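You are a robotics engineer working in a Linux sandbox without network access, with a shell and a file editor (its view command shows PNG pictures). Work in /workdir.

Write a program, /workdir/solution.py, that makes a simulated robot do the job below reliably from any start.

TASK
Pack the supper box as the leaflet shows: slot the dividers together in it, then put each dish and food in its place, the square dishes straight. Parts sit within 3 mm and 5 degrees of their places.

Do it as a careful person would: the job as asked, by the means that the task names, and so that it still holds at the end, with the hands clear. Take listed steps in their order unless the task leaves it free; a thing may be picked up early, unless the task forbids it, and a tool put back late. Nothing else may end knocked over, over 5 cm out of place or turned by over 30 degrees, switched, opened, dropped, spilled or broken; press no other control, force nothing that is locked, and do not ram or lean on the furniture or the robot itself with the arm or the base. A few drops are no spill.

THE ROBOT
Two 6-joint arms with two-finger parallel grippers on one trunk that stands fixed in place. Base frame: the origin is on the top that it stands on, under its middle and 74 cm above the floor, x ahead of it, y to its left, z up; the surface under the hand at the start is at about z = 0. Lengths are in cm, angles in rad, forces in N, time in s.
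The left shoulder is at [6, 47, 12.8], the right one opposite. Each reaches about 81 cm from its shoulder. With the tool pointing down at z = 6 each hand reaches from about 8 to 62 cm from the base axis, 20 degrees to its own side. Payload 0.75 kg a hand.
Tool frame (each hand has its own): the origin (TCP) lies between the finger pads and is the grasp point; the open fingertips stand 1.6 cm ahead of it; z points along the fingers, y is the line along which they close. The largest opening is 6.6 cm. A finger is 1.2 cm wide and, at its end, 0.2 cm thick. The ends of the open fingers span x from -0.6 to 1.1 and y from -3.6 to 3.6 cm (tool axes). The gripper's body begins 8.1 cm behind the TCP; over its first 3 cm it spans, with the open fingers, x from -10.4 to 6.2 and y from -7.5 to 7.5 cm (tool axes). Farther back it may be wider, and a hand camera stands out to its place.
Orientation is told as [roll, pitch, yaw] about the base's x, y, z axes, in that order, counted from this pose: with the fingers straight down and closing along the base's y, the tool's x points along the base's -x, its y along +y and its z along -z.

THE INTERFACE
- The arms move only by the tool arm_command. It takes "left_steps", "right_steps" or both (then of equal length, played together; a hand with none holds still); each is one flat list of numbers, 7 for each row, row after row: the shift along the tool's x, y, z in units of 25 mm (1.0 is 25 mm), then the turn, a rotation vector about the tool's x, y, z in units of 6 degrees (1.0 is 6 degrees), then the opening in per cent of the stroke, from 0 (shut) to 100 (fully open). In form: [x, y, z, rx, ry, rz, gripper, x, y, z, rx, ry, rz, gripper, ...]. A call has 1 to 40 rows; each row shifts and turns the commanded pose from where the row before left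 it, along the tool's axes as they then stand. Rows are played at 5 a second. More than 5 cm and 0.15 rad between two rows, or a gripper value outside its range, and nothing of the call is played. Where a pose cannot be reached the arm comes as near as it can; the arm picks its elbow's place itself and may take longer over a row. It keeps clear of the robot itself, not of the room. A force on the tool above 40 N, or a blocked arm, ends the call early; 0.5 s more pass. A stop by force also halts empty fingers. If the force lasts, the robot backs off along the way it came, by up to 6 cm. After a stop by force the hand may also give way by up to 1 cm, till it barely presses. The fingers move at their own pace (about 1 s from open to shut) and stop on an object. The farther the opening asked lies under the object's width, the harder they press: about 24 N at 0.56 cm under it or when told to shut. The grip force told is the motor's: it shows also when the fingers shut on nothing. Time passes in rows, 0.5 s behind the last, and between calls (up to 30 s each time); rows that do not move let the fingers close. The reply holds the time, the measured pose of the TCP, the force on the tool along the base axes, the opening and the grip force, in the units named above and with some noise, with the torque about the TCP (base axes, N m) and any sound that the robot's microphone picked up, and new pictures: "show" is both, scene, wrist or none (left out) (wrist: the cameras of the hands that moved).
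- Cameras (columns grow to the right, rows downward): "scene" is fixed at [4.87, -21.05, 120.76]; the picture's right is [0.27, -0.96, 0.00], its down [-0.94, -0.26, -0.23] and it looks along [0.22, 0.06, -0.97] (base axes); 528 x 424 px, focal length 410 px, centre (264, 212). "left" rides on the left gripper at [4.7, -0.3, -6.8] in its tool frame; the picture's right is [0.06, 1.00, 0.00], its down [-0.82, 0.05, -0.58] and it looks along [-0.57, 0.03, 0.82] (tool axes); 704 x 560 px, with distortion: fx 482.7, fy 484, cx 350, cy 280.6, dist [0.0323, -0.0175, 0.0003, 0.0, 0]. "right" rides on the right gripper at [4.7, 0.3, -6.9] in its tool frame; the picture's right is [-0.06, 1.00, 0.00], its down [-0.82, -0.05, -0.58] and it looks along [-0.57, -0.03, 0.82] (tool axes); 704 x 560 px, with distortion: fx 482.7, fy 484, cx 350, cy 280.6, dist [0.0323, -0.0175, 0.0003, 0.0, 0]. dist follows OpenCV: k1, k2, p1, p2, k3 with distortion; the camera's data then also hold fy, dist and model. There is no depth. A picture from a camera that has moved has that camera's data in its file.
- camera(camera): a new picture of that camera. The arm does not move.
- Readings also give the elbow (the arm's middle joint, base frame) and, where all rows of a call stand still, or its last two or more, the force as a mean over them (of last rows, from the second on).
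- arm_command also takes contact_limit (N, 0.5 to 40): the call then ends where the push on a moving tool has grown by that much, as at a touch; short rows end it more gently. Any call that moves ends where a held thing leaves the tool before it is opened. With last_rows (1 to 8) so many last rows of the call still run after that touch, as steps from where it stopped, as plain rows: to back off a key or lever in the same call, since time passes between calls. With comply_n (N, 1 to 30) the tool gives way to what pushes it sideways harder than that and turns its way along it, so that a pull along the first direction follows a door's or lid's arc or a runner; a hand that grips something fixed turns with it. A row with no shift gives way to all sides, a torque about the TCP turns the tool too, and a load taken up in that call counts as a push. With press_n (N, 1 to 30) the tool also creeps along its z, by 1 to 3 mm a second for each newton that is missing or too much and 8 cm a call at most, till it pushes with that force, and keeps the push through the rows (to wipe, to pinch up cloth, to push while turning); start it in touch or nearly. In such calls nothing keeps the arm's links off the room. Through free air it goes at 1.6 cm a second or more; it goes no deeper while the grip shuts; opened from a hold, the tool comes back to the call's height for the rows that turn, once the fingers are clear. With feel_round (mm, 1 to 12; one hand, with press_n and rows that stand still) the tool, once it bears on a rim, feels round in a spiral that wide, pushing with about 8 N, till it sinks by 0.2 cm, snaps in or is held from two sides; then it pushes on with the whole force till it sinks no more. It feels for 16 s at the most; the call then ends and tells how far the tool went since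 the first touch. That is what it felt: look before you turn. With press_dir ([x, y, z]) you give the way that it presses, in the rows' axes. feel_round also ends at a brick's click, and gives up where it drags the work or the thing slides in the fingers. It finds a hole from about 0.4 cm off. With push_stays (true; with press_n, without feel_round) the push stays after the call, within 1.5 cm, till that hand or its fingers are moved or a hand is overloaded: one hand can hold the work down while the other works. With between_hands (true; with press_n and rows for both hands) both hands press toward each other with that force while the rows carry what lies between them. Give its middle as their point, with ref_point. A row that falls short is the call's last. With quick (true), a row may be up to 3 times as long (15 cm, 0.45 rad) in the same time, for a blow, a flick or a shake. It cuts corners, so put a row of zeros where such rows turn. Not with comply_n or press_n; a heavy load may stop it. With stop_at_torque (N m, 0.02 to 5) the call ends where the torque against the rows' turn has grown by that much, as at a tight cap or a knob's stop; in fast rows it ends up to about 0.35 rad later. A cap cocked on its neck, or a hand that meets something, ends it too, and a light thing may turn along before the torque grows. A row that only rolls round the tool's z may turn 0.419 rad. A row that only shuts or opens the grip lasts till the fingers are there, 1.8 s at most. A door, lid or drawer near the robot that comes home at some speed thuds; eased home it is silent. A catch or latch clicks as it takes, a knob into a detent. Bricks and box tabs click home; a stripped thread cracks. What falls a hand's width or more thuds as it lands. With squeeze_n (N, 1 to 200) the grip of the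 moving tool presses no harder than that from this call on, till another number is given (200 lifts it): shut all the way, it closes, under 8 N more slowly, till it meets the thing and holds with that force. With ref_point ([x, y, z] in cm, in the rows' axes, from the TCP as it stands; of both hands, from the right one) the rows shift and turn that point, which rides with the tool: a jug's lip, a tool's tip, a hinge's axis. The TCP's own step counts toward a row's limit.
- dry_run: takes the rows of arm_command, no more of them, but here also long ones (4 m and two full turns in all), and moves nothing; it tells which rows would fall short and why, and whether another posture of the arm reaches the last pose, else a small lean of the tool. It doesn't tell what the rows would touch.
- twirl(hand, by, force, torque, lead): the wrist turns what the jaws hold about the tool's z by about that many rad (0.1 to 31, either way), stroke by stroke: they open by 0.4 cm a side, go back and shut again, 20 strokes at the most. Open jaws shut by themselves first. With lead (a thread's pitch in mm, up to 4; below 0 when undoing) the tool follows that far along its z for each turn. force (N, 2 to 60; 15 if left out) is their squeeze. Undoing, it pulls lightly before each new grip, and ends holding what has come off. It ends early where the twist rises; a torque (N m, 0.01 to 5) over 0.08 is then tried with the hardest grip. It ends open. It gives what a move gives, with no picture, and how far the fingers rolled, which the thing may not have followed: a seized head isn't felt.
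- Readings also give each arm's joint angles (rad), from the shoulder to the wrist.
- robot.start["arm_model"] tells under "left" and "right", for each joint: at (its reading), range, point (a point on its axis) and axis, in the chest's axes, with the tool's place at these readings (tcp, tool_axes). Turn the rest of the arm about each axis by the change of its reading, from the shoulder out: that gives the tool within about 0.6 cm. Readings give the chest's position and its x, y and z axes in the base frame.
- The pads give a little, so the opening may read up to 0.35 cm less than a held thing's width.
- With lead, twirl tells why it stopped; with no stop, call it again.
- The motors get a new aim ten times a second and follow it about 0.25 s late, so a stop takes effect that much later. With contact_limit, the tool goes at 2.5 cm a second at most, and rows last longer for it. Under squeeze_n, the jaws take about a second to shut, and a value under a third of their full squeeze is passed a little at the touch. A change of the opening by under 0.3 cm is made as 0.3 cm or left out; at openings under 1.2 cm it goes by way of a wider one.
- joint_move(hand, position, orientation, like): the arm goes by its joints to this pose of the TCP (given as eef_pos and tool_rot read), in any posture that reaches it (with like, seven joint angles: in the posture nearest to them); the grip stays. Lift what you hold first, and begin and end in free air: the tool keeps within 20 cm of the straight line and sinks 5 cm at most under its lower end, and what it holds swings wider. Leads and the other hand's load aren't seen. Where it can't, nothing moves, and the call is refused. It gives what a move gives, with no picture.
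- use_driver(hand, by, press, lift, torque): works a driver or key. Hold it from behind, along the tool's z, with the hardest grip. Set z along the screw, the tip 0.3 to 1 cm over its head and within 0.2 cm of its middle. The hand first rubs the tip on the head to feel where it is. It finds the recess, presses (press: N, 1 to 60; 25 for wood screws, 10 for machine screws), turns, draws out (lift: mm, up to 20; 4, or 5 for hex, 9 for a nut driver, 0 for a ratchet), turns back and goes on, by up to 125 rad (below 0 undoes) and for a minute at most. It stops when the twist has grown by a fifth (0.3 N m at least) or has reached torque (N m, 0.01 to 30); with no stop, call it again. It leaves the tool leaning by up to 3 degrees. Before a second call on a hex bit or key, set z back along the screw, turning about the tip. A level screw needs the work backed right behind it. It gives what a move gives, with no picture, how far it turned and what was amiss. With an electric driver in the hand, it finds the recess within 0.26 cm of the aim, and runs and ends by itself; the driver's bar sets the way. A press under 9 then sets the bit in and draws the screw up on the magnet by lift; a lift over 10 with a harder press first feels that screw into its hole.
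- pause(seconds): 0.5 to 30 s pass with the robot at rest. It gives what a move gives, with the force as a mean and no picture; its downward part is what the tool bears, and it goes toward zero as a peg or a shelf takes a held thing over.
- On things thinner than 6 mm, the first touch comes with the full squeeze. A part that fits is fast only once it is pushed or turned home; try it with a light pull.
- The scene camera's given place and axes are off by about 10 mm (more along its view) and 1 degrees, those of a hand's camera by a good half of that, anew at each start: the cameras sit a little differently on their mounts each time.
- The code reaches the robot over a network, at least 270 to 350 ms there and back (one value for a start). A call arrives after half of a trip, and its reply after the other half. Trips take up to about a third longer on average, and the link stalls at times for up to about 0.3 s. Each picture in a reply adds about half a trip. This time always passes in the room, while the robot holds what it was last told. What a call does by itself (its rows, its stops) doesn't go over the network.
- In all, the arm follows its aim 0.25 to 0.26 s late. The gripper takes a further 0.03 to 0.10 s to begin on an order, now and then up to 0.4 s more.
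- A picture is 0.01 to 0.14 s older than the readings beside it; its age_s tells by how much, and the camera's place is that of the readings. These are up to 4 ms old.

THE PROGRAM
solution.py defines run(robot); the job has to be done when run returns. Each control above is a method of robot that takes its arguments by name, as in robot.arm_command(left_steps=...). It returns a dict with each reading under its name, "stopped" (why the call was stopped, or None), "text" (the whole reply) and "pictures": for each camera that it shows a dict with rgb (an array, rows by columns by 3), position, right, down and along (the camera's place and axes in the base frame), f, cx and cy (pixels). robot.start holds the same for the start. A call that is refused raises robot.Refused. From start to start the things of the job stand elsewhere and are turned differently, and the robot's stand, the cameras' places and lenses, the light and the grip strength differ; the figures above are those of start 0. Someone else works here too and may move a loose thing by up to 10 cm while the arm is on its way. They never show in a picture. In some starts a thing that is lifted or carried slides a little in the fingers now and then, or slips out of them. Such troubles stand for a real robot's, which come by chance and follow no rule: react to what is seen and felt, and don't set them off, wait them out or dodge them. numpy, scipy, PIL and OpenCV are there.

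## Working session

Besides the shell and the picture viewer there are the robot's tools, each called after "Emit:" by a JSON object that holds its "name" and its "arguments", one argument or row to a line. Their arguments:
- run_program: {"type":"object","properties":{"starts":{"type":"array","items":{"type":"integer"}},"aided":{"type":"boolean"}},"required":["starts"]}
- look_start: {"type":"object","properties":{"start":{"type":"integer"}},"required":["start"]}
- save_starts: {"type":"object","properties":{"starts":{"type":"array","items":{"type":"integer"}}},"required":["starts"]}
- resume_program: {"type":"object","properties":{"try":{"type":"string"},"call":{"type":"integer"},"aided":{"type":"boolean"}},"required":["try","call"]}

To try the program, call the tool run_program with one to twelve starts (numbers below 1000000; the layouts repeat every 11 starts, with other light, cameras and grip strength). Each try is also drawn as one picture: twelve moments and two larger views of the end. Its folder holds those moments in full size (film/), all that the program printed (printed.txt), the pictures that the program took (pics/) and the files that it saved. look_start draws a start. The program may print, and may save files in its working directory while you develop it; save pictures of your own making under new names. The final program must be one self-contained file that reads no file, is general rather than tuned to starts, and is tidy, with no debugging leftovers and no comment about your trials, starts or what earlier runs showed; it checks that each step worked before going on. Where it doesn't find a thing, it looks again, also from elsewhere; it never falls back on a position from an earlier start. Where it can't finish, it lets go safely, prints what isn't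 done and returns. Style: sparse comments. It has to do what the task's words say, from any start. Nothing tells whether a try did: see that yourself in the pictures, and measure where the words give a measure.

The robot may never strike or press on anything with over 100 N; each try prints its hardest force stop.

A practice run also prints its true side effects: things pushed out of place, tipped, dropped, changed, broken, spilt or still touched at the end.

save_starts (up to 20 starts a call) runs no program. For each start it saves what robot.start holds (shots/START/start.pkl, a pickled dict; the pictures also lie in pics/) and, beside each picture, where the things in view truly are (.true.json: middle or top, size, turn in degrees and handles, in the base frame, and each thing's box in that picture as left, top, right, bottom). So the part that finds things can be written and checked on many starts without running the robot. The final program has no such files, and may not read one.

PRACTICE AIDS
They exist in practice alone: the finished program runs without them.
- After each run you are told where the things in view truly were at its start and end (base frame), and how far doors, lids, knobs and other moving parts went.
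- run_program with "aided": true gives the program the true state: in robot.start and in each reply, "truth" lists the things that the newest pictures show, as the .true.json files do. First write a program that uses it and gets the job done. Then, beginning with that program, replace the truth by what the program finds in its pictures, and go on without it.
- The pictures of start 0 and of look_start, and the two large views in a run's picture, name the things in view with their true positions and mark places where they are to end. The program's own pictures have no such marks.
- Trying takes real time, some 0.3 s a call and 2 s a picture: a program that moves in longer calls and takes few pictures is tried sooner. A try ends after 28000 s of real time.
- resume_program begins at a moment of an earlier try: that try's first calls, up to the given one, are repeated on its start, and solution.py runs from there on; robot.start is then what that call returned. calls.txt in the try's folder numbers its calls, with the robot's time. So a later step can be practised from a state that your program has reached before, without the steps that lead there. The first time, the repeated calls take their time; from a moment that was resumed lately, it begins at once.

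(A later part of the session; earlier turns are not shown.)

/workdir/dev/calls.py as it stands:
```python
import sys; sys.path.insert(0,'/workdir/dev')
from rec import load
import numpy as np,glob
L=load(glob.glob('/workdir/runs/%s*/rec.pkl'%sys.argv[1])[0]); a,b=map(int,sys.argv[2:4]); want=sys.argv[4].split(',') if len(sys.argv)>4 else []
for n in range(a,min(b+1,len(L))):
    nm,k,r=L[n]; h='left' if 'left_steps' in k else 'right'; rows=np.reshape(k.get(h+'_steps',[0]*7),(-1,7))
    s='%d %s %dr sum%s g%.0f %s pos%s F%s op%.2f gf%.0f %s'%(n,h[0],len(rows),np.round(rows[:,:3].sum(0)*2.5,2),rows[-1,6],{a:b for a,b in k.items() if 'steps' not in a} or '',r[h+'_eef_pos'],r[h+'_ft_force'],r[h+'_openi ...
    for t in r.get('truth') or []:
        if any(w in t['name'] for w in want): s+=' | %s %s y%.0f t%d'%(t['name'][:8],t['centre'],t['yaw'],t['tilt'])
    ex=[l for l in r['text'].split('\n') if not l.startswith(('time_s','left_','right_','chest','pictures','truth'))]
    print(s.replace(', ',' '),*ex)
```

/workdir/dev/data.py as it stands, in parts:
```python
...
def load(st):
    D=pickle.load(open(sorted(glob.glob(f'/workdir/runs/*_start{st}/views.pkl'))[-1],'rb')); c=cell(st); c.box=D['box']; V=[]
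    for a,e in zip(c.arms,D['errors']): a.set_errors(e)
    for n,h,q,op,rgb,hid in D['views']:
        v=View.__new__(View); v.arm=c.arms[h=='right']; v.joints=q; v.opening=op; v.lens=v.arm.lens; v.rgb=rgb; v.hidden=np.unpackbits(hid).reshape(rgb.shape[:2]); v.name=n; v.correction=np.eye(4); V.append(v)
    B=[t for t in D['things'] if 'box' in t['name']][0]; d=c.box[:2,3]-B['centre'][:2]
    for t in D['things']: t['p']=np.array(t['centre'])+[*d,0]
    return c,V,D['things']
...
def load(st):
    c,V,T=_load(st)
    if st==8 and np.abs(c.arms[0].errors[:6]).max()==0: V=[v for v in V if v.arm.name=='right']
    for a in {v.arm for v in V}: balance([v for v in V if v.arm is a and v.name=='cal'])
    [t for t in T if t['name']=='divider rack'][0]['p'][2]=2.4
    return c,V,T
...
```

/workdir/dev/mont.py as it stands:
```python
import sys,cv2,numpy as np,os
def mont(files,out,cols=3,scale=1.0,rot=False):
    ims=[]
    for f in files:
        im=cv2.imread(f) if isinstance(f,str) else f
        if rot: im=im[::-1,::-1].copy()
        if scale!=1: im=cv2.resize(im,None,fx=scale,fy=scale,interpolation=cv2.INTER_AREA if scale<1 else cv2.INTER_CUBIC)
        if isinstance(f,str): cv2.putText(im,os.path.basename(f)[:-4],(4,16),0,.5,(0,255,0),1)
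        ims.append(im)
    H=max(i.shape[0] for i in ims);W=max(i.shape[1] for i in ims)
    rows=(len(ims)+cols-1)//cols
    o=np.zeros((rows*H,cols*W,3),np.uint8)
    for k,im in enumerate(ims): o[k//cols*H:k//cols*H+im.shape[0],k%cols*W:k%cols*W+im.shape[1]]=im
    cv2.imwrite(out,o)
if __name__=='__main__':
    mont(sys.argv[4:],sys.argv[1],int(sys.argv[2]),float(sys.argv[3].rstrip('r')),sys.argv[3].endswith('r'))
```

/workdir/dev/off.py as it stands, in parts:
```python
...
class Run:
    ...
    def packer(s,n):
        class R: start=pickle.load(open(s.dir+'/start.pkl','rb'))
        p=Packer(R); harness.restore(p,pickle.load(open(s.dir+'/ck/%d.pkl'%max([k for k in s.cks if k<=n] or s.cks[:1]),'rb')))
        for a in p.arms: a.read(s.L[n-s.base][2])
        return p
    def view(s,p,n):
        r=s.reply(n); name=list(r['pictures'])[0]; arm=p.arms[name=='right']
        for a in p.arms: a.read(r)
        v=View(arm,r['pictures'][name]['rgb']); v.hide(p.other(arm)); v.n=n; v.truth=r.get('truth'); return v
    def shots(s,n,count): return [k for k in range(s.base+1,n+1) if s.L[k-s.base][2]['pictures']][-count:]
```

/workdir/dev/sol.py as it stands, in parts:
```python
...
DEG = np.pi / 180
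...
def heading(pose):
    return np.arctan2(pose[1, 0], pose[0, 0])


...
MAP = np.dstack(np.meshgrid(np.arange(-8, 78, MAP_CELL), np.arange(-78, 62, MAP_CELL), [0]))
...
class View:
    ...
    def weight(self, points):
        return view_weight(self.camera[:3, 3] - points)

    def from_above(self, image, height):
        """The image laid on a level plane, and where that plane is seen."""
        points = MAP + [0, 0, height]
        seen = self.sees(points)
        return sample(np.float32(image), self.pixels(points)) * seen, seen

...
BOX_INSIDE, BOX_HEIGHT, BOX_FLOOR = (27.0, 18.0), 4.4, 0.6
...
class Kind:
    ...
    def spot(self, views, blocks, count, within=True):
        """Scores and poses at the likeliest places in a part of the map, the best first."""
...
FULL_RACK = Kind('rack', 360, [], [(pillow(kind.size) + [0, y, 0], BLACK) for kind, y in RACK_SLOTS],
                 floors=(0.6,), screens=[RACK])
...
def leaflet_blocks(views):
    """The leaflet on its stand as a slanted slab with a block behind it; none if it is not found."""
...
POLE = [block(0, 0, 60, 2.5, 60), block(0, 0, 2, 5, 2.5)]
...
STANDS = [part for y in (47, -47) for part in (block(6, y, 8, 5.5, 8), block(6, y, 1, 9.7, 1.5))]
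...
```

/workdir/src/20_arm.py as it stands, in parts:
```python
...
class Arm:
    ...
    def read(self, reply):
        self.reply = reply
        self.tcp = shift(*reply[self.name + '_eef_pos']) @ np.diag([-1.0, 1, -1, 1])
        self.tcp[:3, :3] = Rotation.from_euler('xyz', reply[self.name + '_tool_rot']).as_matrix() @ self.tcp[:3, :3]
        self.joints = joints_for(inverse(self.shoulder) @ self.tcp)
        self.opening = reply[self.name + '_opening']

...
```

```bash
cd /workdir; grep -v " step \| press \| settle " runs/021_start6/log.txt | cut -c1-170 | sed -n '176,215p'; python3 dev/calls.py 021_start6 700 709 radish,salmon,omel,blue | cut -c1-330 | tail -3; echo; grep -v " step \| settle " runs/021_start8/log.txt | cut -c1-170 | sed -n '1,50p' | grep -v "examine [gwbosr]"
```

```text
510 t1172 r1088 anchor 0.62 150 [0.13 0.01 0.04] [-0.11 0.06 -0.12]
516 t1181 r1097 put [ 0.01 -0.09 0.25 -0. -0. -0. ]
522 t1193 r1107 anchor 0.63 227 [ 0.2 -0.02 0.07] [-0.12 0.01 -0.06]
522 t1193 r1107 anchor 0.71 234 [ 0.04 -0. 0.05] [-0.26 -0.16 -0. ]
522 t1193 r1107 examine salmon 0.66 <30.29 -6.98 2.34 y97.5 t0.5> TRUE d[-0.2 0.07 -0.04] y-0.8 t0
522 t1193 r1107 miss salmon [-0.04 0.06 0.29] [-0.26 -0.43 -0.25]
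522 t1193 r1107 miss radish [ -8.14 -40.58 -0.71] [-0.01 -0.16 -7.3 ]
522 t1193 r1108 choose radish inf 0.92 right 0.00 [-0. -0. 0.55] 3.50 5.50
525 t1201 r1113 take radish 0.98 1.00 <39.82 -56.54 1.81 y16.2 t0.4> [ 0.04 0.07 0.08 -0. -0. 0.01] TRUE d[-0.42 -0.17 -0.21] y0.0 t0
528 t1207 r1117 gripped 3.43 3.50 [-0.02 -0.01 0.16 0.01 -0. -0. ]
529 t1210 r1121 deliver radish right 1.62 0.07
531 t1220 r1131 gauge radish 0.98 <31.82 -16.07 9.62 y-68.5 t1.0> [-0.04 0. -0.04] [-0.49 -0.63 -0.61] TRUE d[ 0.17 -0.19 -0.22] y0.0 t1
531 t1220 r1131 anchor 0.57 49 [ 0.16 -0.06 0.14] [-0.07 0.16 0.01]
535 t1226 r1139 put [0.01 0.07 0.17 0. 0. 0. ]
541 t1237 r1148 anchor 0.59 117 [ 0.21 -0.01 0.1 ] [-0.05 0.05 -0.01]
541 t1237 r1148 anchor 0.75 149 [0.17 0.01 0.06] [ 0.02 0.04 -0.12]
541 t1237 r1148 examine radish 0.90 <31.74 -16.21 2.81 y-65.3 t5.7> TRUE d[-0.07 -0.12 -0.11] y0.0 t0
541 t1237 r1148 miss radish [0.21 0.09 0.36] [ 3.67 -4.31 2.08]
541 t1237 r1148 choose radish 5.82 1.56 right 0.00 [0. 0. 0.55] 3.50 4.18
544 t1247 r1154 take radish 0.77 1.00 <31.67 -16.05 2.77 y-68.5 t7.0> [-0.18 0. -0.03 -0.04 -0.05 -0.05] TRUE d[ 0.11 -0.11 -0.07] y0.0 t0
547 t1253 r1158 gripped 3.45 3.50 [ 0.1 0.12 0.16 -0. 0. -0. ]
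548 t1256 r1163 deliver radish right 1.61 0.07
550 t1259 r1167 gauge radish 0.98 <31.46 -15.98 9.05 y-37.2 t5.4> [ 0.08 -0.03 -0.07] [-3.13 4.43 0.5 ] TRUE d[ 0.09 -0.2 -0.15] y0.0 t5
550 t1259 r1168 anchor 0.84 136 [0.19 0.04 0.09] [-0.03 -0.07 0.01]
554 t1265 r1176 put [ 0.07 -0.04 0.21 -0.01 -0.01 -0. ]
560 t1275 r1186 anchor 0.73 130 [ 0.15 -0.02 0.09] [-0.08 0.08 -0.04]
560 t1275 r1186 anchor 0.73 194 [0.15 0.03 0.1 ] [ 0.01 0.04 -0.01]
560 t1275 r1186 examine radish 0.83 <31.71 -16.12 2.74 y-44.5 t9.0> TRUE d[-0.09 -0.19 -0.04] y0.0 t0
560 t1275 r1186 miss radish [0.14 0.02 0.29] [ 8.31 -3.59 -7.06]
560 t1275 r1186 choose radish 6.78 1.96 right 0.00 [-0. 0. 0.55] 3.50 4.05
563 t1281 r1190 take radish 0.65 1.00 <31.57 -15.94 2.76 y-37.3 t9.7> [-0.22 0.04 0.03 0.02 0.09 0.11] TRUE d[ 0.1 -0.24 -0.06] y0.0 t0
566 t1287 r1194 gripped 3.50 3.50 [ 0.05 0.08 0.11 0. -0.01 -0.01]
567 t1290 r1199 deliver radish right 1.75 0.06
569 t1294 r1205 gauge radish 1.00 <31.42 -15.84 9.17 y-127.7 t7.1> [ 0.21 0.08 -0.13] [-6.36 2.42 -0.63] TRUE d[ 0.21 0.14 -0.17] y0.0 t9
569 t1294 r1205 anchor 0.84 141 [0.19 0. 0.09] [ 0.03 -0.06 -0.06]
573 t1300 r1212 put [-0.05 0.05 0.29 0. -0. -0. ]
579 t1310 r1223 anchor 0.72 134 [0.16 0.02 0.1 ] [ 0.07 0. -0.11]
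579 t1310 r1223 anchor 0.78 186 [ 0.12 -0. 0.07] [-0.06 0.13 -0.14]
579 t1310 r1223 examine radish 0.96 <32.04 -16.05 2.73 y-127.4 t15.1> TRUE d[ 0.31 -0.18 -0.03] y0.0 t0
579 t1310 r1223 miss radish [-0.27 0.36 0.28] [ 8.17 12.66 -1.05]
707 r 7r sum[-4.72  5.81 -2.69] g100  pos[39.22 -20.96 12.47] F[-3.9 -0.9 -0.4] op6.60 gf0  | little b [31.9 -16.0 1.9] y11 t0 | simmered [31.7 -16.1 2.7] y63 t0 | grilled  [30.7 -7.1 2.3] y-83 t0 | rolled o [29.4 2.1 2.3] y98 t0 right joints allow a turn about the tool's z of: [1.571, -4.363]
708 r 1r sum[0. 0. 0.] g100 {'show': 'wrist'} pos[39.25 -20.92 12.53] F[-3.6 -0.1 -0.2] op6.60 gf0  | little b [31.9 -16.0 1.9] y11 t0 | simmered [31.7 -16.1 2.7] y63 t0 | grilled  [30.7 -7.1 2.3] y-83 t0 | rolled o [29.4 2.1 2.3] y98 t0 right joints allow a turn about the tool's z of: [1.571, -4.363]
709 r 16r sum[  1.32 -22.41 -21.4 ] g100  pos[29.84 -47.16 25.99] F[2.4 0.1 2.7] op6.60 gf0  | little b [31.9 -16.0 1.9] y11 t0 | simmered [31.7 -16.1 2.7] y63 t0 | grilled  [30.7 -7.1 2.3] y-83 t0 | rolled o [29.4 2.1 2.3] y98 t0 right joints allow a turn about the tool's z of: [2.967, -2.967]

56 t142 r112 calibrated <23.27 7.19 0.00 y-6.5 t0.0> 19 0.49
57 t174 r187 PRINT no camera can look there
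95 t261 r253 examine long divider 0.90 <51.45 29.59 2.42 y-88.8 t0.7> TRUE d[-0.25 -0.37 -0.02] y0.3 t0
95 t261 r253 miss long divider [25.46 25.45 0.02] [ 0.66 -0.46 -82.33]
95 t261 r253 choose long divider 0.16 inf left 0.00 [0. 0. 0.5] 0.60 2.21
98 t271 r259 take long divider 0.71 0.94 <51.46 29.26 2.35 y-88.8 t1.5> [ 0.33 0.01 -0.07 0.01 0. 0. ] TRUE d[-0.59 -0.38 0.05] y0.3 t0
103 t280 r265 gripped 0.49 0.60 [-0.12 -0.02 -0.39 0. -0. -0. ]
104 t283 r268 deliver long divider left 0.02 6.76
110 t296 r283 anchor 0.87 173 [ 0.04 -0.03 -0.01] [ 0.04 -0.03 0.08]
110 t296 r283 anchor 0.90 197 [-0.03 -0.01 0. ] [-0.01 0.12 0.11]
110 t296 r283 watch long divider 0.88 <23.10 7.42 8.40 y-6.4 t1.7> [-0.37 0.19 -0.1 ] [ 1.55 -0.19 -0.12] TRUE d[-0.02 -0.13 -0. ] y0.9 t1
113 t301 r288 entered [[ 0.09 -0.07 3.17] [ 0.09 0.04 3.19]]
114 t303 r289 press 10 [-0. -0.01 -0.01] 0.60 0.00 8.80
115 t304 r291 press 10 [ 0.02 0.01 -0.17] 0.50 0.30 12.70
116 t306 r293 press 14 [ 0.02 0.02 -0.21] 0.60 -1.30 13.40
117 t307 r295 press 18 [ 0.01 0.06 -0.22] 0.60 -1.70 13.80
118 t309 r297 press 18 [ 0. 0.1 -0.56] 2.40 -4.10 14.10
119 t310 r299 press 18 [ 0.04 0.06 -0.9 ] 2.10 -3.10 15.70
120 t312 r301 press 18 [ 0.08 0.06 -1.07] 1.50 -2.70 18.40
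121 t313 r302 press 22 [ 0.06 0.03 -1.14] 1.20 -0.70 18.20
122 t315 r304 press 26 [ 0.07 0.05 -1.24] 2.70 -2.40 22.10
123 t316 r305 press 30 [ 0.08 0.05 -1.28] 0.60 -1.50 25.70
131 t336 r320 anchor 0.92 250 [-0.01 0.02 0.03] [ 0.04 0.03 -0.08]
131 t336 r320 anchor 0.97 192 [-0. 0.01 0.05] [-0.03 0.02 0.03]
131 t336 r320 examine long divider 0.71 <23.38 7.06 4.77 y-5.7 t6.9> TRUE d[-0.1 -0.08 -0.17] y0.3 t6
131 t336 r320 miss long divider [ 0.13 -0.12 2.37] [-4.46 5.3 0.95]
131 t336 r320 seat [12.86 8.26 7.56] -0.98 left
133 t340 r323 anchor 0.88 52 [ 0.01 -0.15 -0.1 ] [-0.01 -0.1 -0.01]
137 t346 r327 press 10 [ 0. -0.01 0. ] 0.80 0.90 10.10
138 t347 r328 press 14 [ 0. -0.01 -0. ] 1.10 -0.80 15.00
139 t349 r330 press 18 [ 0. -0.04 -0. ] 0.50 -0.40 18.10
140 t350 r332 press 22 [ 0.01 -0.04 -0. ] 0.10 0.00 20.50
145 t361 r341 anchor 0.95 243 [0.01 0.01 0.04] [ 0.06 0.02 -0.08]
145 t361 r341 anchor 0.84 219 [0.12 0.02 0.11] [ 0.11 -0.07 -0.07]
145 t361 r341 examine long divider 0.76 <23.38 7.04 4.76 y-5.6 t7.0> TRUE d[-0.1 -0.06 -0.16] y0.2 t6
145 t361 r341 miss long divider [ 0.13 -0.14 2.36] [-4.58 5.35 1.06]
145 t361 r341 choose long divider 0.20 4.05 left 0.00 [-0. 0. 0.5] 0.60 2.60
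148 t366 r345 take long divider 0.91 1.00 <22.91 6.96 4.58 y-5.9 t7.1> [-0.44 -0.11 -0.23 0. 0. -0. ] TRUE d[0.36 0.07 0.02] y0.4 t6
151 t372 r350 gripped 0.49 0.60 [ 0.04 -0.07 0.04 -0. -0. -0. ]
152 t375 r354 deliver long divider left 0.02 6.39
158 t390 r373 anchor 0.45 166 [0.25 0.76 0.03] [-0.88 0.41 -1.25]
158 t390 r373 anchor 0.24 159 [0.53 1.71 0.65] [-0.1 -0.36 0.43]
```

```bash
cd /workdir; for s in 9 2; do echo; grep -v " step \| settle " runs/021_start$s/log.txt | cut -c1-170 | sed -n '1,28p' ; done
```

```text
56 t132 r107 calibrated <38.09 2.40 0.00 y3.9 t0.0> 20 0.94
60 t171 r193 examine green dish 0.54 <24.63 47.04 0.98 y53.2 t1.1> TRUE d[-0.3 0.16 -0.08] y0.6 t0
64 t179 r201 examine white dish 0.52 <22.65 30.67 0.92 y61.5 t0.7> TRUE d[-0.18 0.11 -0.02] y0.4 t0
68 t189 r208 examine blue bowl 0.85 <28.46 18.58 1.27 y1.2 t1.1> TRUE d[-0.11 -0.02 0.03] y0.0 t0
73 t208 r221 examine omelette 1.00 <34.11 -19.11 1.91 y43.1 t25.4> TRUE d[ 0.04 -0.12 0.19] y0.7 t25
77 t216 r228 examine salmon 0.98 <50.06 -15.46 1.15 y92.2 t0.6> TRUE d[ 0.03 -0.1 0.05] y0.7 t0
81 t225 r234 examine radish 0.94 <24.12 -36.58 1.55 y2.3 t0.5> TRUE d[ 0.35 -0.25 0.05] y0.0 t0
85 t233 r240 examine bean sweet 0.81 <31.48 -44.58 2.85 y-18.0 t3.0> TRUE d[ 0.5 0.14 -0.05] y0.0 t0
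89 t242 r247 examine soy pot 0.82 <52.56 -28.70 2.29 y-5.0 t0.2> TRUE d[0.28 0.14 0.21] y0.0 t0
93 t251 r253 examine rice cake 0.88 <43.05 -24.58 3.07 y-6.0 t0.2> TRUE d[0.24 0.07 0.03] y0.0 t0
98 t262 r262 anchor 0.95 111 [ 0.05 -0.03 0.04] [0. 0.06 0. ]
98 t262 r262 anchor 0.97 119 [ 0.01 -0.03 0.01] [-0.02 0.02 -0.02]
98 t262 r262 examine long divider 0.65 <40.52 11.69 1.35 y-176.7 t2.1> TRUE d[-13.55 -23.18 1.05] y-88.5 t0
98 t262 r262 miss long divider [-3.04 -9.11 -1.05] [ 0.93 -1.83 -0.52]
98 t262 r262 choose long divider 2.82 inf left 15.00 [ 2.2 -0. 0.51] 0.60 1.04
101 t268 r266 take long divider 0.80 1.00 <40.51 11.82 1.35 y-176.1 t2.1> [ 0. -0.14 0. 0. 0. 0.01] TRUE d[-13.77 -22.91 1.05] y-89.0 t0
105 t276 r271 gripped 0.58 0.60 [0.01 0.06 0.01 0. 0. 0. ]
106 t279 r275 deliver long divider left 0.12 6.22
112 t290 r288 anchor 0.18 155 [-0.02 0.23 0.24] [ 0.27 -0.08 -1.69]
116 t298 r297 find_box 0.22 [ 0.99 1.92 0. -0. -0. -0.08]
116 t298 r297 find_box 0.30 [ 5.29 -2.46 0. -0. -0. 1.49]
120 t311 r311 find_box 0.35 [-0.86 -4.15 0. 0. 0. -0.05]
120 t311 r311 find_box 0.36 [ 9.56 -4.09 0. 0. -0. 1.4 ]
120 t311 r311 PRINT long divider: the box was not found again
122 t314 r314 deliver long divider left 0.12 6.22
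128 t327 r328 anchor 0.21 154 [0.26 0.07 0.13] [ 0.1 -0.1 -1.59]
132 t340 r345 find_box 0.14 [-1.27 0.96 0. -0. -0. 0.12]
132 t340 r345 find_box 0.34 [-13.79 -4.74 0. 0. 0. -1.31]

55 t139 r114 calibrated <26.54 -14.18 0.00 y177.1 t0.0> 20 0.63
59 t178 r200 examine green dish 0.62 <12.50 6.38 0.91 y-1.7 t175.6> TRUE d[ 0.09 0.42 -0.01] y-0.2 t0
63 t187 r207 examine white dish 0.60 <28.18 7.74 1.20 y18.0 t1.0> TRUE d[ 0.11 -0.05 -0.3 ] y0.1 t0
67 t197 r214 examine blue bowl 0.80 <12.56 27.49 1.20 y11.0 t0.4> TRUE d[0.23 0.06 0.1 ] y0.0 t0
72 t210 r223 examine omelette 0.98 <45.60 -26.91 1.20 y6.3 t0.8> TRUE d[-0.16 -0.12 -0. ] y-0.2 t0
76 t219 r229 examine salmon 1.00 <49.88 -36.56 1.21 y-4.3 t1.0> TRUE d[-0.19 -0.2 -0.01] y-0.6 t0
80 t228 r236 examine radish 0.94 <21.49 -48.84 1.57 y2.5 t0.3> TRUE d[-0.29 0.07 0.03] y0.0 t0
84 t239 r244 examine bean sweet 0.96 <16.26 -35.66 1.62 y-3.0 t3.1> TRUE d[-0.2 0.15 -0.02] y0.0 t0
88 t248 r252 examine soy pot 0.83 <26.46 -60.10 1.82 y-0.6 t88.9> TRUE d[-0.35 0.01 0.08] y0.0 t90
92 t256 r259 examine rice cake 0.93 <45.55 -54.82 1.93 y-26.9 t0.2> TRUE d[-0.25 -0.27 -0.03] y0.0 t0
97 t271 r268 examine long divider 0.97 <47.54 15.42 2.51 y-108.4 t1.0> TRUE d[ 0.01 0.16 -0.11] y-0.5 t0
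97 t271 r268 miss long divider [-19.48 -30.63 0.11] [ 0.88 0.62 74.47]
97 t271 r268 choose long divider inf inf left 0.00 [0. 0. 0.5] 0.60 1.00
97 t271 r268 PRINT long divider: the long divider is out of reach
101 t280 r275 examine long divider 0.98 <47.58 15.43 2.52 y-108.3 t0.9> TRUE d[ 0.04 0.13 -0.12] y-0.6 t0
101 t280 r275 miss long divider [-19.51 -30.64 0.12] [ 0.83 0.5 74.57]
101 t280 r275 choose long divider inf inf left 0.00 [0. 0. 0.5] 0.60 1.00
101 t280 r275 PRINT long divider: the long divider is out of reach
105 t287 r281 examine long divider 0.97 <47.53 15.42 2.49 y-108.3 t0.9> TRUE d[ 0.02 0.17 -0.09] y-0.6 t0
105 t287 r281 miss long divider [-19.46 -30.63 0.09] [ 0.7 0.65 74.63]
105 t287 r281 choose long divider inf inf left 0.00 [0. 0. 0.5] 0.60 1.00
105 t287 r281 PRINT long divider: the long divider is out of reach
109 t296 r288 examine long divider 0.97 <47.57 15.44 2.51 y-108.3 t1.0> TRUE d[ 0.04 0.15 -0.11] y-0.7 t0
109 t296 r288 miss long divider [-19.5 -30.65 0.11] [ 0.75 0.73 74.65]
109 t296 r288 choose long divider inf inf left 0.00 [0. 0. 0.5] 0.60 1.00
109 t296 r288 PRINT long divider: the long divider is out of reach
113 t304 r294 examine long divider 0.99 <47.54 15.45 2.46 y-108.3 t1.1> TRUE d[ 0.04 0.18 -0.06] y-0.6 t0
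113 t304 r294 miss long divider [-19.47 -30.65 0.06] [ 0.96 0.68 74.56]
```

```bash
cd /workdir; python3 dev/mont.py w/m.jpg 1 1 runs/021_start8/ov/110_watch.jpg runs/021_start8/ov/131_examine.jpg; python3 dev/calls.py 021_start8 108 131 long,box | grep long | cut -c1-260 | sed 's/joints allow.*//'
```

```text
108 r 1r sum[0. 0. 0.] g100 {'show': 'wrist'} pos[25.65 -6.36 31.53] F[-2.1 -2.9 -2.1] op6.60 gf0  | lacquer  [23.1 7.2 2.2] y-7 t0 | long div [22.9 7.3 8.5] y-6 t1 right 
109 r 7r sum[ 10.77 -11.12   3.55] g100  pos[13.23 -14.04 24.66] F[1.3 1.3 0.6] op6.60 gf0  | lacquer  [23.1 7.2 2.2] y-7 t0 | long div [22.9 7.3 8.4] y-6 t1 right 
110 r 1r sum[0. 0. 0.] g100 {'show': 'wrist'} pos[13.17 -14.04 24.56] F[1.8 2.5 2.4] op6.60 gf0  | lacquer  [23.1 7.2 2.2] y-7 t0 | long div [22.9 7.3 8.4] y-6 t1 right 
111 l 3r sum[-0.24 -0.14  1.63] g0  pos[24.21 7.17 9.16] F[0.3 -0.5 1.6] op0.49 gf33  | lacquer  [23.1 7.2 2.2] y-7 t0 | long div [23.1 7.0 7.1] y-6 t1 left 
112 l 4r sum[0.06 0.07 0.15] g0  pos[24.12 7.25 8.85] F[0.9 -1.2 1.4] op0.49 gf33  | lacquer  [23.1 7.2 2.2] y-7 t0 | long div [23.0 7.0 6.8] y-6 t2 left 
113 l 3r sum[-0.02  0.01  1.4 ] g0  pos[24.23 7.26 7.83] F[-0.8 1.4 11.6] op0.49 gf33  | lacquer  [23.1 7.2 2.2] y-7 t0 | long div [23.1 7.0 5.8] y-6 t2 left 
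114 l 3r sum[ 0.02  0.03 -0.12] g0  pos[24.23 7.25 7.82] F[0.6 0.0 8.8] op0.49 gf33  | lacquer  [23.1 7.1 2.2] y-7 t0 | long div [23.1 7.0 5.8] y-6 t2 left 
115 l 3r sum[0.11 0.17 0.47] g0  pos[24.25 7.28 7.66] F[0.5 0.3 12.7] op0.49 gf33  | lacquer  [23.1 7.1 2.2] y-7 t0 | long div [23.1 7.0 5.7] y-6 t2 left 
116 l 3r sum[0.   0.   0.16] g0  pos[24.25 7.29 7.62] F[0.6 -1.3 13.4] op0.49 gf32  | lacquer  [23.1 7.1 2.2] y-7 t0 | long div [23.1 7.0 5.6] y-6 t3 left 
117 l 3r sum[0.11 0.17 0.5 ] g0  pos[24.24 7.33 7.61] F[0.6 -1.7 13.8] op0.49 gf33  | lacquer  [23.1 7.1 2.2] y-7 t0 | long div [23.1 7.0 5.6] y-6 t3 left 
118 l 3r sum[0.11 0.17 0.47] g0  pos[24.23 7.37 7.27] F[2.4 -4.1 14.1] op0.49 gf34  | lacquer  [23.1 7.1 2.2] y-7 t0 | long div [23.1 7.1 5.3] y-6 t4 left 
119 l 3r sum[0.   0.   0.34] g0  pos[24.27 7.33 6.93] F[2.1 -3.1 15.7] op0.49 gf33  | lacquer  [23.1 7.1 2.2] y-7 t0 | long div [23.1 7.1 5.0] y-6 t5 left 
120 l 3r sum[0.   0.   0.33] g0  pos[24.3 7.34 6.76] F[1.5 -2.7 18.4] op0.49 gf33  | lacquer  [23.1 7.1 2.2] y-7 t0 | long div [23.1 7.0 4.8] y-6 t6 left 
121 l 3r sum[0.   0.   0.17] g0  pos[24.28 7.31 6.69] F[1.2 -0.7 18.2] op0.49 gf33  | lacquer  [23.1 7.1 2.2] y-7 t0 | long div [23.1 7.0 4.8] y-6 t6 left 
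122 l 3r sum[0.11 0.18 0.53] g0  pos[24.29 7.33 6.59] F[2.7 -2.4 22.1] op0.49 gf33  | lacquer  [23.1 7.2 2.2] y-7 t0 | long div [23.1 7.0 4.7] y-6 t6 left 
123 l 3r sum[0.11 0.18 0.55] g0  pos[24.3 7.34 6.55] F[0.6 -1.5 25.7] op0.49 gf33  | lacquer  [23.1 7.2 2.2] y-7 t0 | long div [23.1 7.0 4.6] y-6 t6 left 
124 l 3r sum[-0.76 -1.04 -3.19] g0  pos[24.3 7.31 6.54] F[1.0 -2.1 -2.6] op0.49 gf33  | lacquer  [23.1 7.2 2.2] y-7 t0 | long div [23.1 7.0 4.6] y-6 t6 left 
125 l 2r sum[0. 0. 0.] g30 {'squeeze_n': 200} pos[24.29 7.31 6.54] F[1.0 -1.0 -0.6] op1.98 gf0  | lacquer  [23.1 7.2 2.2] y-7 t0 | long div [23.1 7.0 4.6] y-6 t6 left 
126 l 3r sum[-0.22 -0.28 -3.08] g30  pos[24.18 7.45 8.77] F[-0.7 -0.9 -2.5] op1.98 gf0  | lacquer  [23.1 7.2 2.2] y-7 t0 | long div [23.1 7.0 4.6] y-6 t6 left 
127 r 12r sum[-16.85 -28.89 -15.31] g100  pos[29.91 -46.99 25.28] F[-2.1 0.4 -2.3] op6.60 gf0  | lacquer  [23.1 7.2 2.2] y-7 t0 | long div [23.1 7.0 4.6] y-6 t6 right 
128 l 17r sum[ -1.1   -4.06 -17.94] g100  pos[31.64 9.21 26.44] F[0.9 -0.4 -2.0] op6.60 gf0  | lacquer  [23.1 7.2 2.2] y-7 t0 | long div [23.1 7.0 4.6] y-6 t6 left 
129 l 1r sum[0. 0. 0.] g100 {'show': 'wrist'} pos[31.63 9.18 26.51] F[1.3 -0.6 -1.7] op6.60 gf0  | lacquer  [23.1 7.2 2.2] y-7 t0 | long div [23.1 7.0 4.6] y-6 t6 left 
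130 l 22r sum[10.11 26.06  5.87] g100  pos[0.7 17.59 22.44] F[-2.7 -4.0 1.3] op6.60 gf0  | lacquer  [23.1 7.2 2.2] y-7 t0 | long div [23.1 7.0 4.6] y-6 t6 left 
131 l 1r sum[0. 0. 0.] g100 {'show': 'wrist'} pos[0.76 17.63 22.49] F[-2.4 -2.2 1.4] op6.60 gf0  | lacquer  [23.1 7.2 2.2] y-7 t0 | long div [23.1 7.0 4.6] y-6 t6 left 
```

View /workdir/w/m.jpg

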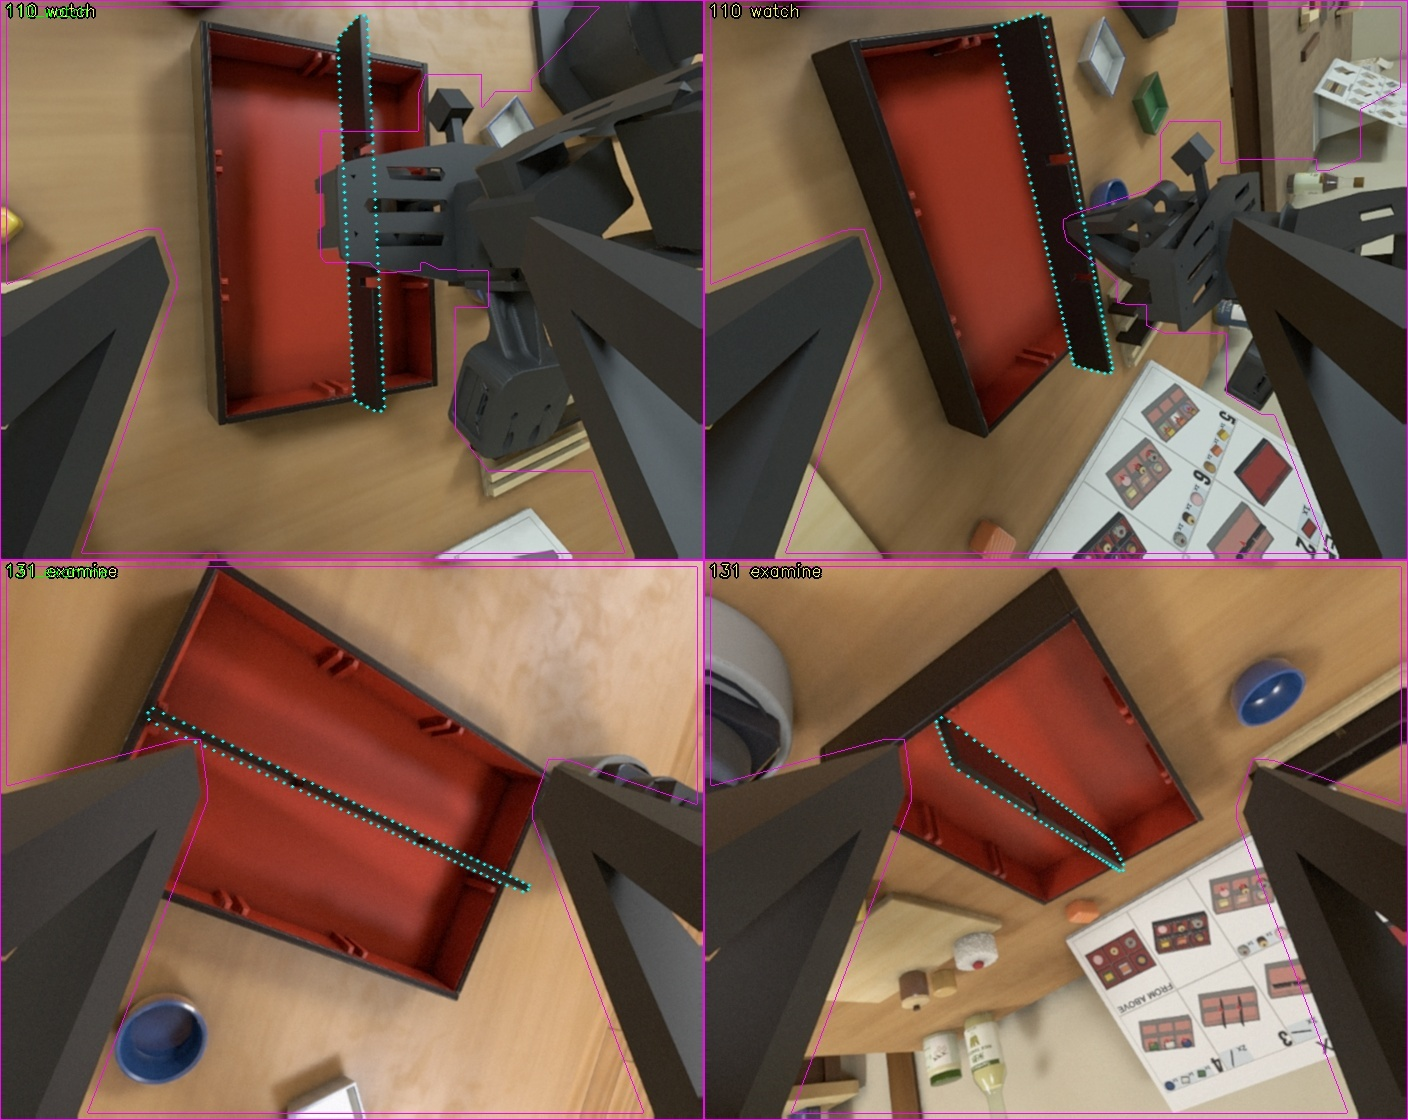

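```bash
cd /workdir; grep -v " step \| settle " runs/021_start0/log.txt | cut -c1-150 | sed -n '11,105p' | grep -v "anchor 0.[89]"
```

```text
98 t282 r265 examine long divider 0.96 <43.03 18.34 2.40 y-98.7 t0.8> TRUE d[-0.02 0.04 -0. ] y-0.2 t0
98 t282 r265 miss long divider [-28.57 18.16 0. ] [ 0.8 -0.26 -31.75]
98 t282 r265 choose long divider 2.19 4.28 left 40.00 [-2.04 0. 0.59] 0.60 2.00
101 t289 r270 take long divider 0.92 0.61 <43.05 18.33 2.40 y-98.7 t0.7> [ 0.01 0.02 -0. -0. 0. -0. ] TRUE d[-0.02 0.02 -0. ] y-0.2 t0
105 t296 r275 gripped 0.49 0.60 [-0.05 0.01 0.01 -0.01 -0.01 0. ]
106 t299 r277 deliver long divider left 0.47 1.87
112 t317 r296 watch long divider 0.96 <37.44 -14.80 7.87 y-66.9 t2.3> [-0.18 0.09 -0.09] [1.52 0.34 0.08] TRUE d[-0.04 0.01 -0.07] y0.0 t1
118 t328 r306 entered [[-0.02 0.14 3.36] [-0.02 0.16 3.46]]
119 t330 r308 press 10 [ 0.01 -0.01 -0.01] 0.70 -0.50 6.00
120 t331 r310 press 14 [ 0. 0.01 -0.05] -1.60 0.20 10.30
121 t333 r312 press 14 [-0.07 0.15 -0.68] 1.50 -3.00 12.30
122 t334 r313 press 14 [-0.08 0.16 -1.13] 0.50 -1.50 12.90
123 t336 r315 press 14 [-0.09 0.21 -1.58] -0.20 -1.10 11.40
124 t337 r316 press 14 [-0.1 0.17 -1.89] -0.10 2.40 16.20
125 t338 r318 press 18 [-0.09 0.16 -1.92] -1.00 2.50 18.60
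126 t340 r320 press 22 [-0.1 0.15 -1.93] -1.70 3.50 19.40
127 t341 r321 press 26 [-0.09 0.15 -2.04] 0.40 -1.90 22.50
128 t343 r323 press 30 [-0.09 0.16 -2.12] -2.00 4.00 34.10
136 t361 r337 examine long divider 0.83 <37.57 -14.98 4.26 y-66.7 t6.5> TRUE d[-0.03 -0.03 0.04] y-0.2 t7
136 t361 r337 miss long divider [-0.06 0.07 1.86] [-1.2 -6.39 0.16]
136 t361 r337 seat [ 41.78 -24.64 7.25] -0.97 right
143 t374 r347 press 10 [-0. 0. -0.01] -0.60 0.10 9.60
144 t376 r349 press 14 [ 0. -0.01 -0.02] -0.60 0.20 11.40
145 t377 r351 press 18 [ 0. -0.01 -0.05] 1.40 1.60 14.50
146 t379 r352 press 22 [ 0.01 -0.01 -0.09] -0.60 -0.80 19.10
151 t390 r364 examine long divider 0.88 <37.57 -15.01 4.30 y-66.7 t6.3> TRUE d[-0.06 -0.02 -0.1 ] y-0.2 t7
151 t390 r364 miss long divider [-0.04 0.06 1.9 ] [-0.65 -6.26 0.13]
151 t390 r364 seat [ 41.75 -24.68 7.26] -0.97 right
156 t401 r372 press 10 [ 0.02 0.01 -0.01] -0.90 -0.60 9.10
157 t402 r374 press 14 [ 0.02 0.01 -0.03] -2.50 -1.50 12.10
158 t404 r376 press 18 [ 0.02 0. -0.06] 0.30 0.30 18.70
159 t405 r378 press 18 [-0.17 -0.2 -1.05] 1.50 0.70 8.00
160 t406 r379 press 18 [-0.15 -0.25 -1.93] 2.70 0.90 9.30
161 t408 r381 press 18 [-0.14 -0.34 -2.73] 3.10 0.50 8.30
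162 t409 r383 press 18 [-0.05 -0.31 -3.02] -1.20 -1.60 22.60
163 t411 r385 press 22 [-0.05 -0.31 -3.02] -2.80 -1.80 26.70
169 t422 r394 examine long divider 0.83 <37.55 -14.95 2.53 y-66.9 t0.4> TRUE d[ 0.1 -0.07 0.07] y0.0 t1
169 t422 r394 miss long divider [-0.1 0.07 0.13] [ 0.32 0.31 -0.05]
174 t434 r404 examine short divider 0.94 <38.47 19.03 2.37 y-98.5 t0.7> TRUE d[-0.12 0.09 0.03] y-0.4 t0
174 t434 r404 miss short divider [-14.24 -35.6 -0.03] [ 0.59 0.43 58.36]
174 t434 r404 choose short divider 6.69 4.52 right 40.00 [ 5.24 -0. 0.59] 0.60 2.01
178 t446 r411 take short divider 0.94 1.00 <38.61 19.18 2.31 y-98.5 t0.6> [-0.16 0.12 -0.06 -0.01 0.01 0. ] TRUE d[ 0.04 -0.03 0.09] y-0.4 t0
181 t451 r415 gripped 0.53 0.60 [ 0.15 0.01 0.15 -0. 0. 0. ]
182 t454 r418 deliver short divider right 1.38 0.62
188 t469 r434 watch short divider 0.97 <39.06 -19.54 8.27 y-157.2 t1.2> [ 0.26 0.06 -0.02] [ 1.47 -0.4 -0.11] TRUE d[-0.01 -0.08 -0.07] y-0.7 t1
192 t476 r441 entered [[ 0. -0.05 3.07] [ 0. 0. 2.97]]
193 t477 r442 press 10 [ 0.01 -0. -0.03] -0.90 -1.30 6.80
194 t479 r444 press 10 [-0. -0.02 -0.23] -4.10 -4.00 10.60
195 t480 r446 press 14 [ 0.01 -0.01 -0.32] -4.50 -3.30 11.80
196 t482 r448 press 14 [-0.05 -0.08 -0.52] 1.80 1.20 9.90
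197 t483 r449 press 14 [-0.09 -0.09 -0.85] 0.40 0.00 10.00
198 t484 r451 press 14 [-0.1 -0.06 -1.3 ] -0.10 0.50 8.80
199 t486 r453 press 14 [-0.07 -0.04 -1.57] 0.40 -0.30 10.70
200 t487 r454 press 18 [-0.05 -0.05 -1.68] -1.70 -1.20 11.60
201 t489 r456 press 22 [-0.04 -0.03 -1.74] -2.20 -1.00 16.10
202 t490 r458 press 26 [-0.04 -0.03 -1.77] 0.00 -0.10 18.50
203 t492 r459 press 26 [-0.18 -0.1 -2.31] 4.10 3.40 15.80
204 t493 r461 press 26 [-0.23 -0.11 -2.73] 5.20 3.80 17.30
205 t495 r463 press 26 [-0.25 -0.13 -3.08] -0.30 1.00 19.90
206 t496 r465 press 26 [-0.25 -0.1 -3.47] -0.60 0.70 22.70
214 t515 r478 examine short divider 0.93 <39.25 -19.28 4.67 y-157.0 t9.1> TRUE d[ 0. -0.02 0.03] y0.1 t9
214 t515 r478 miss short divider [ 0.07 -0.05 2.27] [ 0.13 9.14 -0.07]
214 t515 r478 seat [ 44.71 -16.95 7.45] -0.90 right
216 t520 r482 anchor 0.79 47 [-0.18 -0.09 -0.15] [ 0.11 -0.04 -0.04]
222 t530 r488 press 10 [-0.02 -0.01 -0.05] -0.30 -0.30 1.70
223 t531 r489 press 14 [-0.06 -0.05 -0.19] -0.40 -1.00 8.50
224 t532 r491 press 18 [-0.06 -0.06 -0.21] -1.60 -0.70 14.30
225 t534 r492 press 22 [-0.06 -0.06 -0.22] 1.40 1.60 19.30
230 t544 r501 examine short divider 0.92 <39.35 -19.27 4.63 y-157.0 t9.0> TRUE d[ 0. -0.02 0.07] y0.1 t9
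230 t544 r501 miss short divider [-0.02 -0.01 2.23] [-0.01 8.99 -0.08]
230 t544 r501 seat [ 44.82 -16.95 7.4 ] -0.89 right
236 t554 r508 press 10 [ 0. 0. -0.01] -0.50 -1.00 11.80
237 t556 r510 press 14 [ 0. 0.01 -0.01] 0.50 0.20 14.00
238 t557 r512 press 18 [ 0.01 0.01 -0.02] -0.10 -2.10 16.40
239 t558 r513 press 22 [ 0.01 0. -0.02] -1.80 -1.60 20.70
244 t567 r520 examine short divider 0.93 <39.29 -19.26 4.66 y-157.0 t9.3> TRUE d[0.04 0.02 0.04] y0.1 t9
```

```bash
cd /workdir; cat > w/t2.py <<'EOF'
exec(open('/workdir/dev/off.py').read())
for name in sys.argv[1:]:
    r=Run(name); p=r.packer(1); n=int(open(r.dir+'/log.txt').readline().split()[0])
    views=[r.view(p,k) for k in r.shots(n,99)]
    print(name,len(views),'furniture',[(b[0][:3,3].round(1),round(heading(b[0])/DEG)) for b in p.furniture[:2]],'fix',[(b[0][:3,3].round(1),round(heading(b[0])/DEG)) for b in p.fixtures])
    leaflet=leaflet_blocks(views)
    taken = [(p.box, np.array([14.4, 9.9, BOX_HEIGHT]))] + leaflet + POLE + STANDS
    t0=time.time()
    print(' rack',[(round(s,2),q[:3,3].round(1),round(heading(q)/DEG)) for s,q in FULL_RACK.spot(views,taken,4)],time.time()-t0)
    chart=0;W=0
    for v in views:
        c,s=v.from_above(v.rgb[...,0],2.7); w=v.weight(MAP)*s; chart=chart+np.dstack([v.from_above(v.rgb[...,k],2.7)[0] for k in (2,1,0)])*w[...,None]; W=W+w
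    cv2.imwrite('w/map_%s.png'%name,cv2.resize((chart/(W[...,None]+1e-3)).transpose(1,0,2)[::-1,::-1],None,fx=2.5,fy=2.5))
EOF
python3 w/t2.py 021_start9 021_start2; python3 dev/mont.py w/m.jpg 2 1 w/map_021_start9.png w/map_021_start2.png;  python3 dev/mont.py w/m.jpg 1 1 w/m.jpg runs/021_start2/ov/059_examine.jpg; grep -o "leaflet[^;]*" runs/013_start2/*.txt | head -2; python3 -c "
import json
for s in range(11):
    import glob
    T=[t for f in glob.glob('/workdir/shots/%d/pics/*.true.json'%s) for t in (lambda j:j if isinstance(j,list) else j.get('things',[]))(json.load(open(f))) if t.get('name')=='leaflet']
    print(s,T[:1])
" | cut -c1-200
```

```text
021_start9 26 furniture [(array([67.6,  1. , 12.4]), -93), (array([72.5,  0.7, 10.3]), -93)] fix [(array([ 37.5, -32.3,   0.5]), 90), (array([40.4, 16.3,  0.8]), -176)]
 rack [(np.float64(0.92), array([48.5, 35.2,  2.4]), -86), (np.float64(0.9), array([48.5, 35.1,  2.5]), -86), (np.float64(0.73), array([48.1, 41.1,  2.5]), 94), (np.float64(0.66), array([48.5, 35.3,  2.4]), 94), (np.float64(0.15), array([40.4, 16.3,  2.4]), -176), (np.float64(0.14), array([40.5, 16.4,  2.5]), 4), (np.float64(0.11), array([ 40.8, -11.3,   2.5]), 4), (np.float64(0.08), array([38.2, -7. ,  2.4]), -176)] 1.7171978950500488
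021_start2 26 furniture [(array([66.,  0., 14.]), 0)] fix [(array([ 33.7, -44.2,   0.6]), 90), (array([43.3, 16.8,  0.9]), -108)]
 rack [(np.float64(0.96), array([43.3, 16.8,  2.5]), -108), (np.float64(0.95), array([43.3, 16.8,  2.5]), -108), (np.float64(0.93), array([43.3, 16.9,  2.5]), -108), (np.float64(0.75), array([43.2, 16.9,  2.5]), 72), (np.float64(0.75), array([41.9, 12.6,  2.5]), 72), (np.float64(0.73), array([43.3, 16.8,  2.5]), 71), (np.float64(0.14), array([ 26.6, -27.9,   2.4]), -3), (np.float64(0.1), array([ 30.3, -23.7,   2.4]), 177)] 1.7512354850769043
0 []
1 [{'name': 'leaflet', 'centre': [67.0, 5.3, 13.3], 'size': [42.0, 19.3, 26.5], 'yaw': -91.0, 'tilt': 0, 'foot_top_z': [0.0, 26.5], 'box': [313, 72, 433, 221]}]
2 []
3 []
4 [{'name': 'leaflet', 'centre': [60.7, -11.7, 13.3], 'size': [42.0, 19.3, 26.5], 'yaw': -86.0, 'tilt': 0, 'foot_top_z': [0.0, 26.5], 'box': [183, 0, 353, 98]}]
5 []
6 [{'name': 'leaflet', 'centre': [70.2, -14.3, 13.3], 'size': [42.0, 19.3, 26.5], 'yaw': -89.0, 'tilt': 0, 'foot_top_z': [0.0, 26.5], 'box': [313, 24, 508, 204]}]
7 [{'name': 'leaflet', 'centre': [68.1, -11.1, 13.3], 'size': [42.0, 19.3, 26.5], 'yaw': -89.0, 'tilt': 0, 'foot_top_z': [0.0, 26.5], 'box': [67, 2, 235, 196]}]
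8 [{'name': 'leaflet', 'centre': [66.0, 7.0, 13.3], 'size': [42.0, 19.3, 26.5], 'yaw': -90.0, 'tilt': 0, 'foot_top_z': [0.0, 26.5], 'box': [355, 28, 528, 282]}]
9 [{'name': 'leaflet', 'centre': [68.2, 0.2, 13.3], 'size': [42.0, 19.3, 26.5], 'yaw': -94.0, 'tilt': 0, 'foot_top_z': [0.0, 26.5], 'box': [338, 51, 496, 241]}]
10 [{'name': 'leaflet', 'centre': [67.9, -17.6, 13.3], 'size': [42.0, 19.3, 26.5], 'yaw': -87.0, 'tilt': 0, 'foot_top_z': [0.0, 26.5], 'box': [71, 0, 254, 176]}][ WARN:0@4.202] global loadsave.cpp:1063 imwrite_ Unsupported depth image for selected encoder is fallbacked to CV_8U.
```

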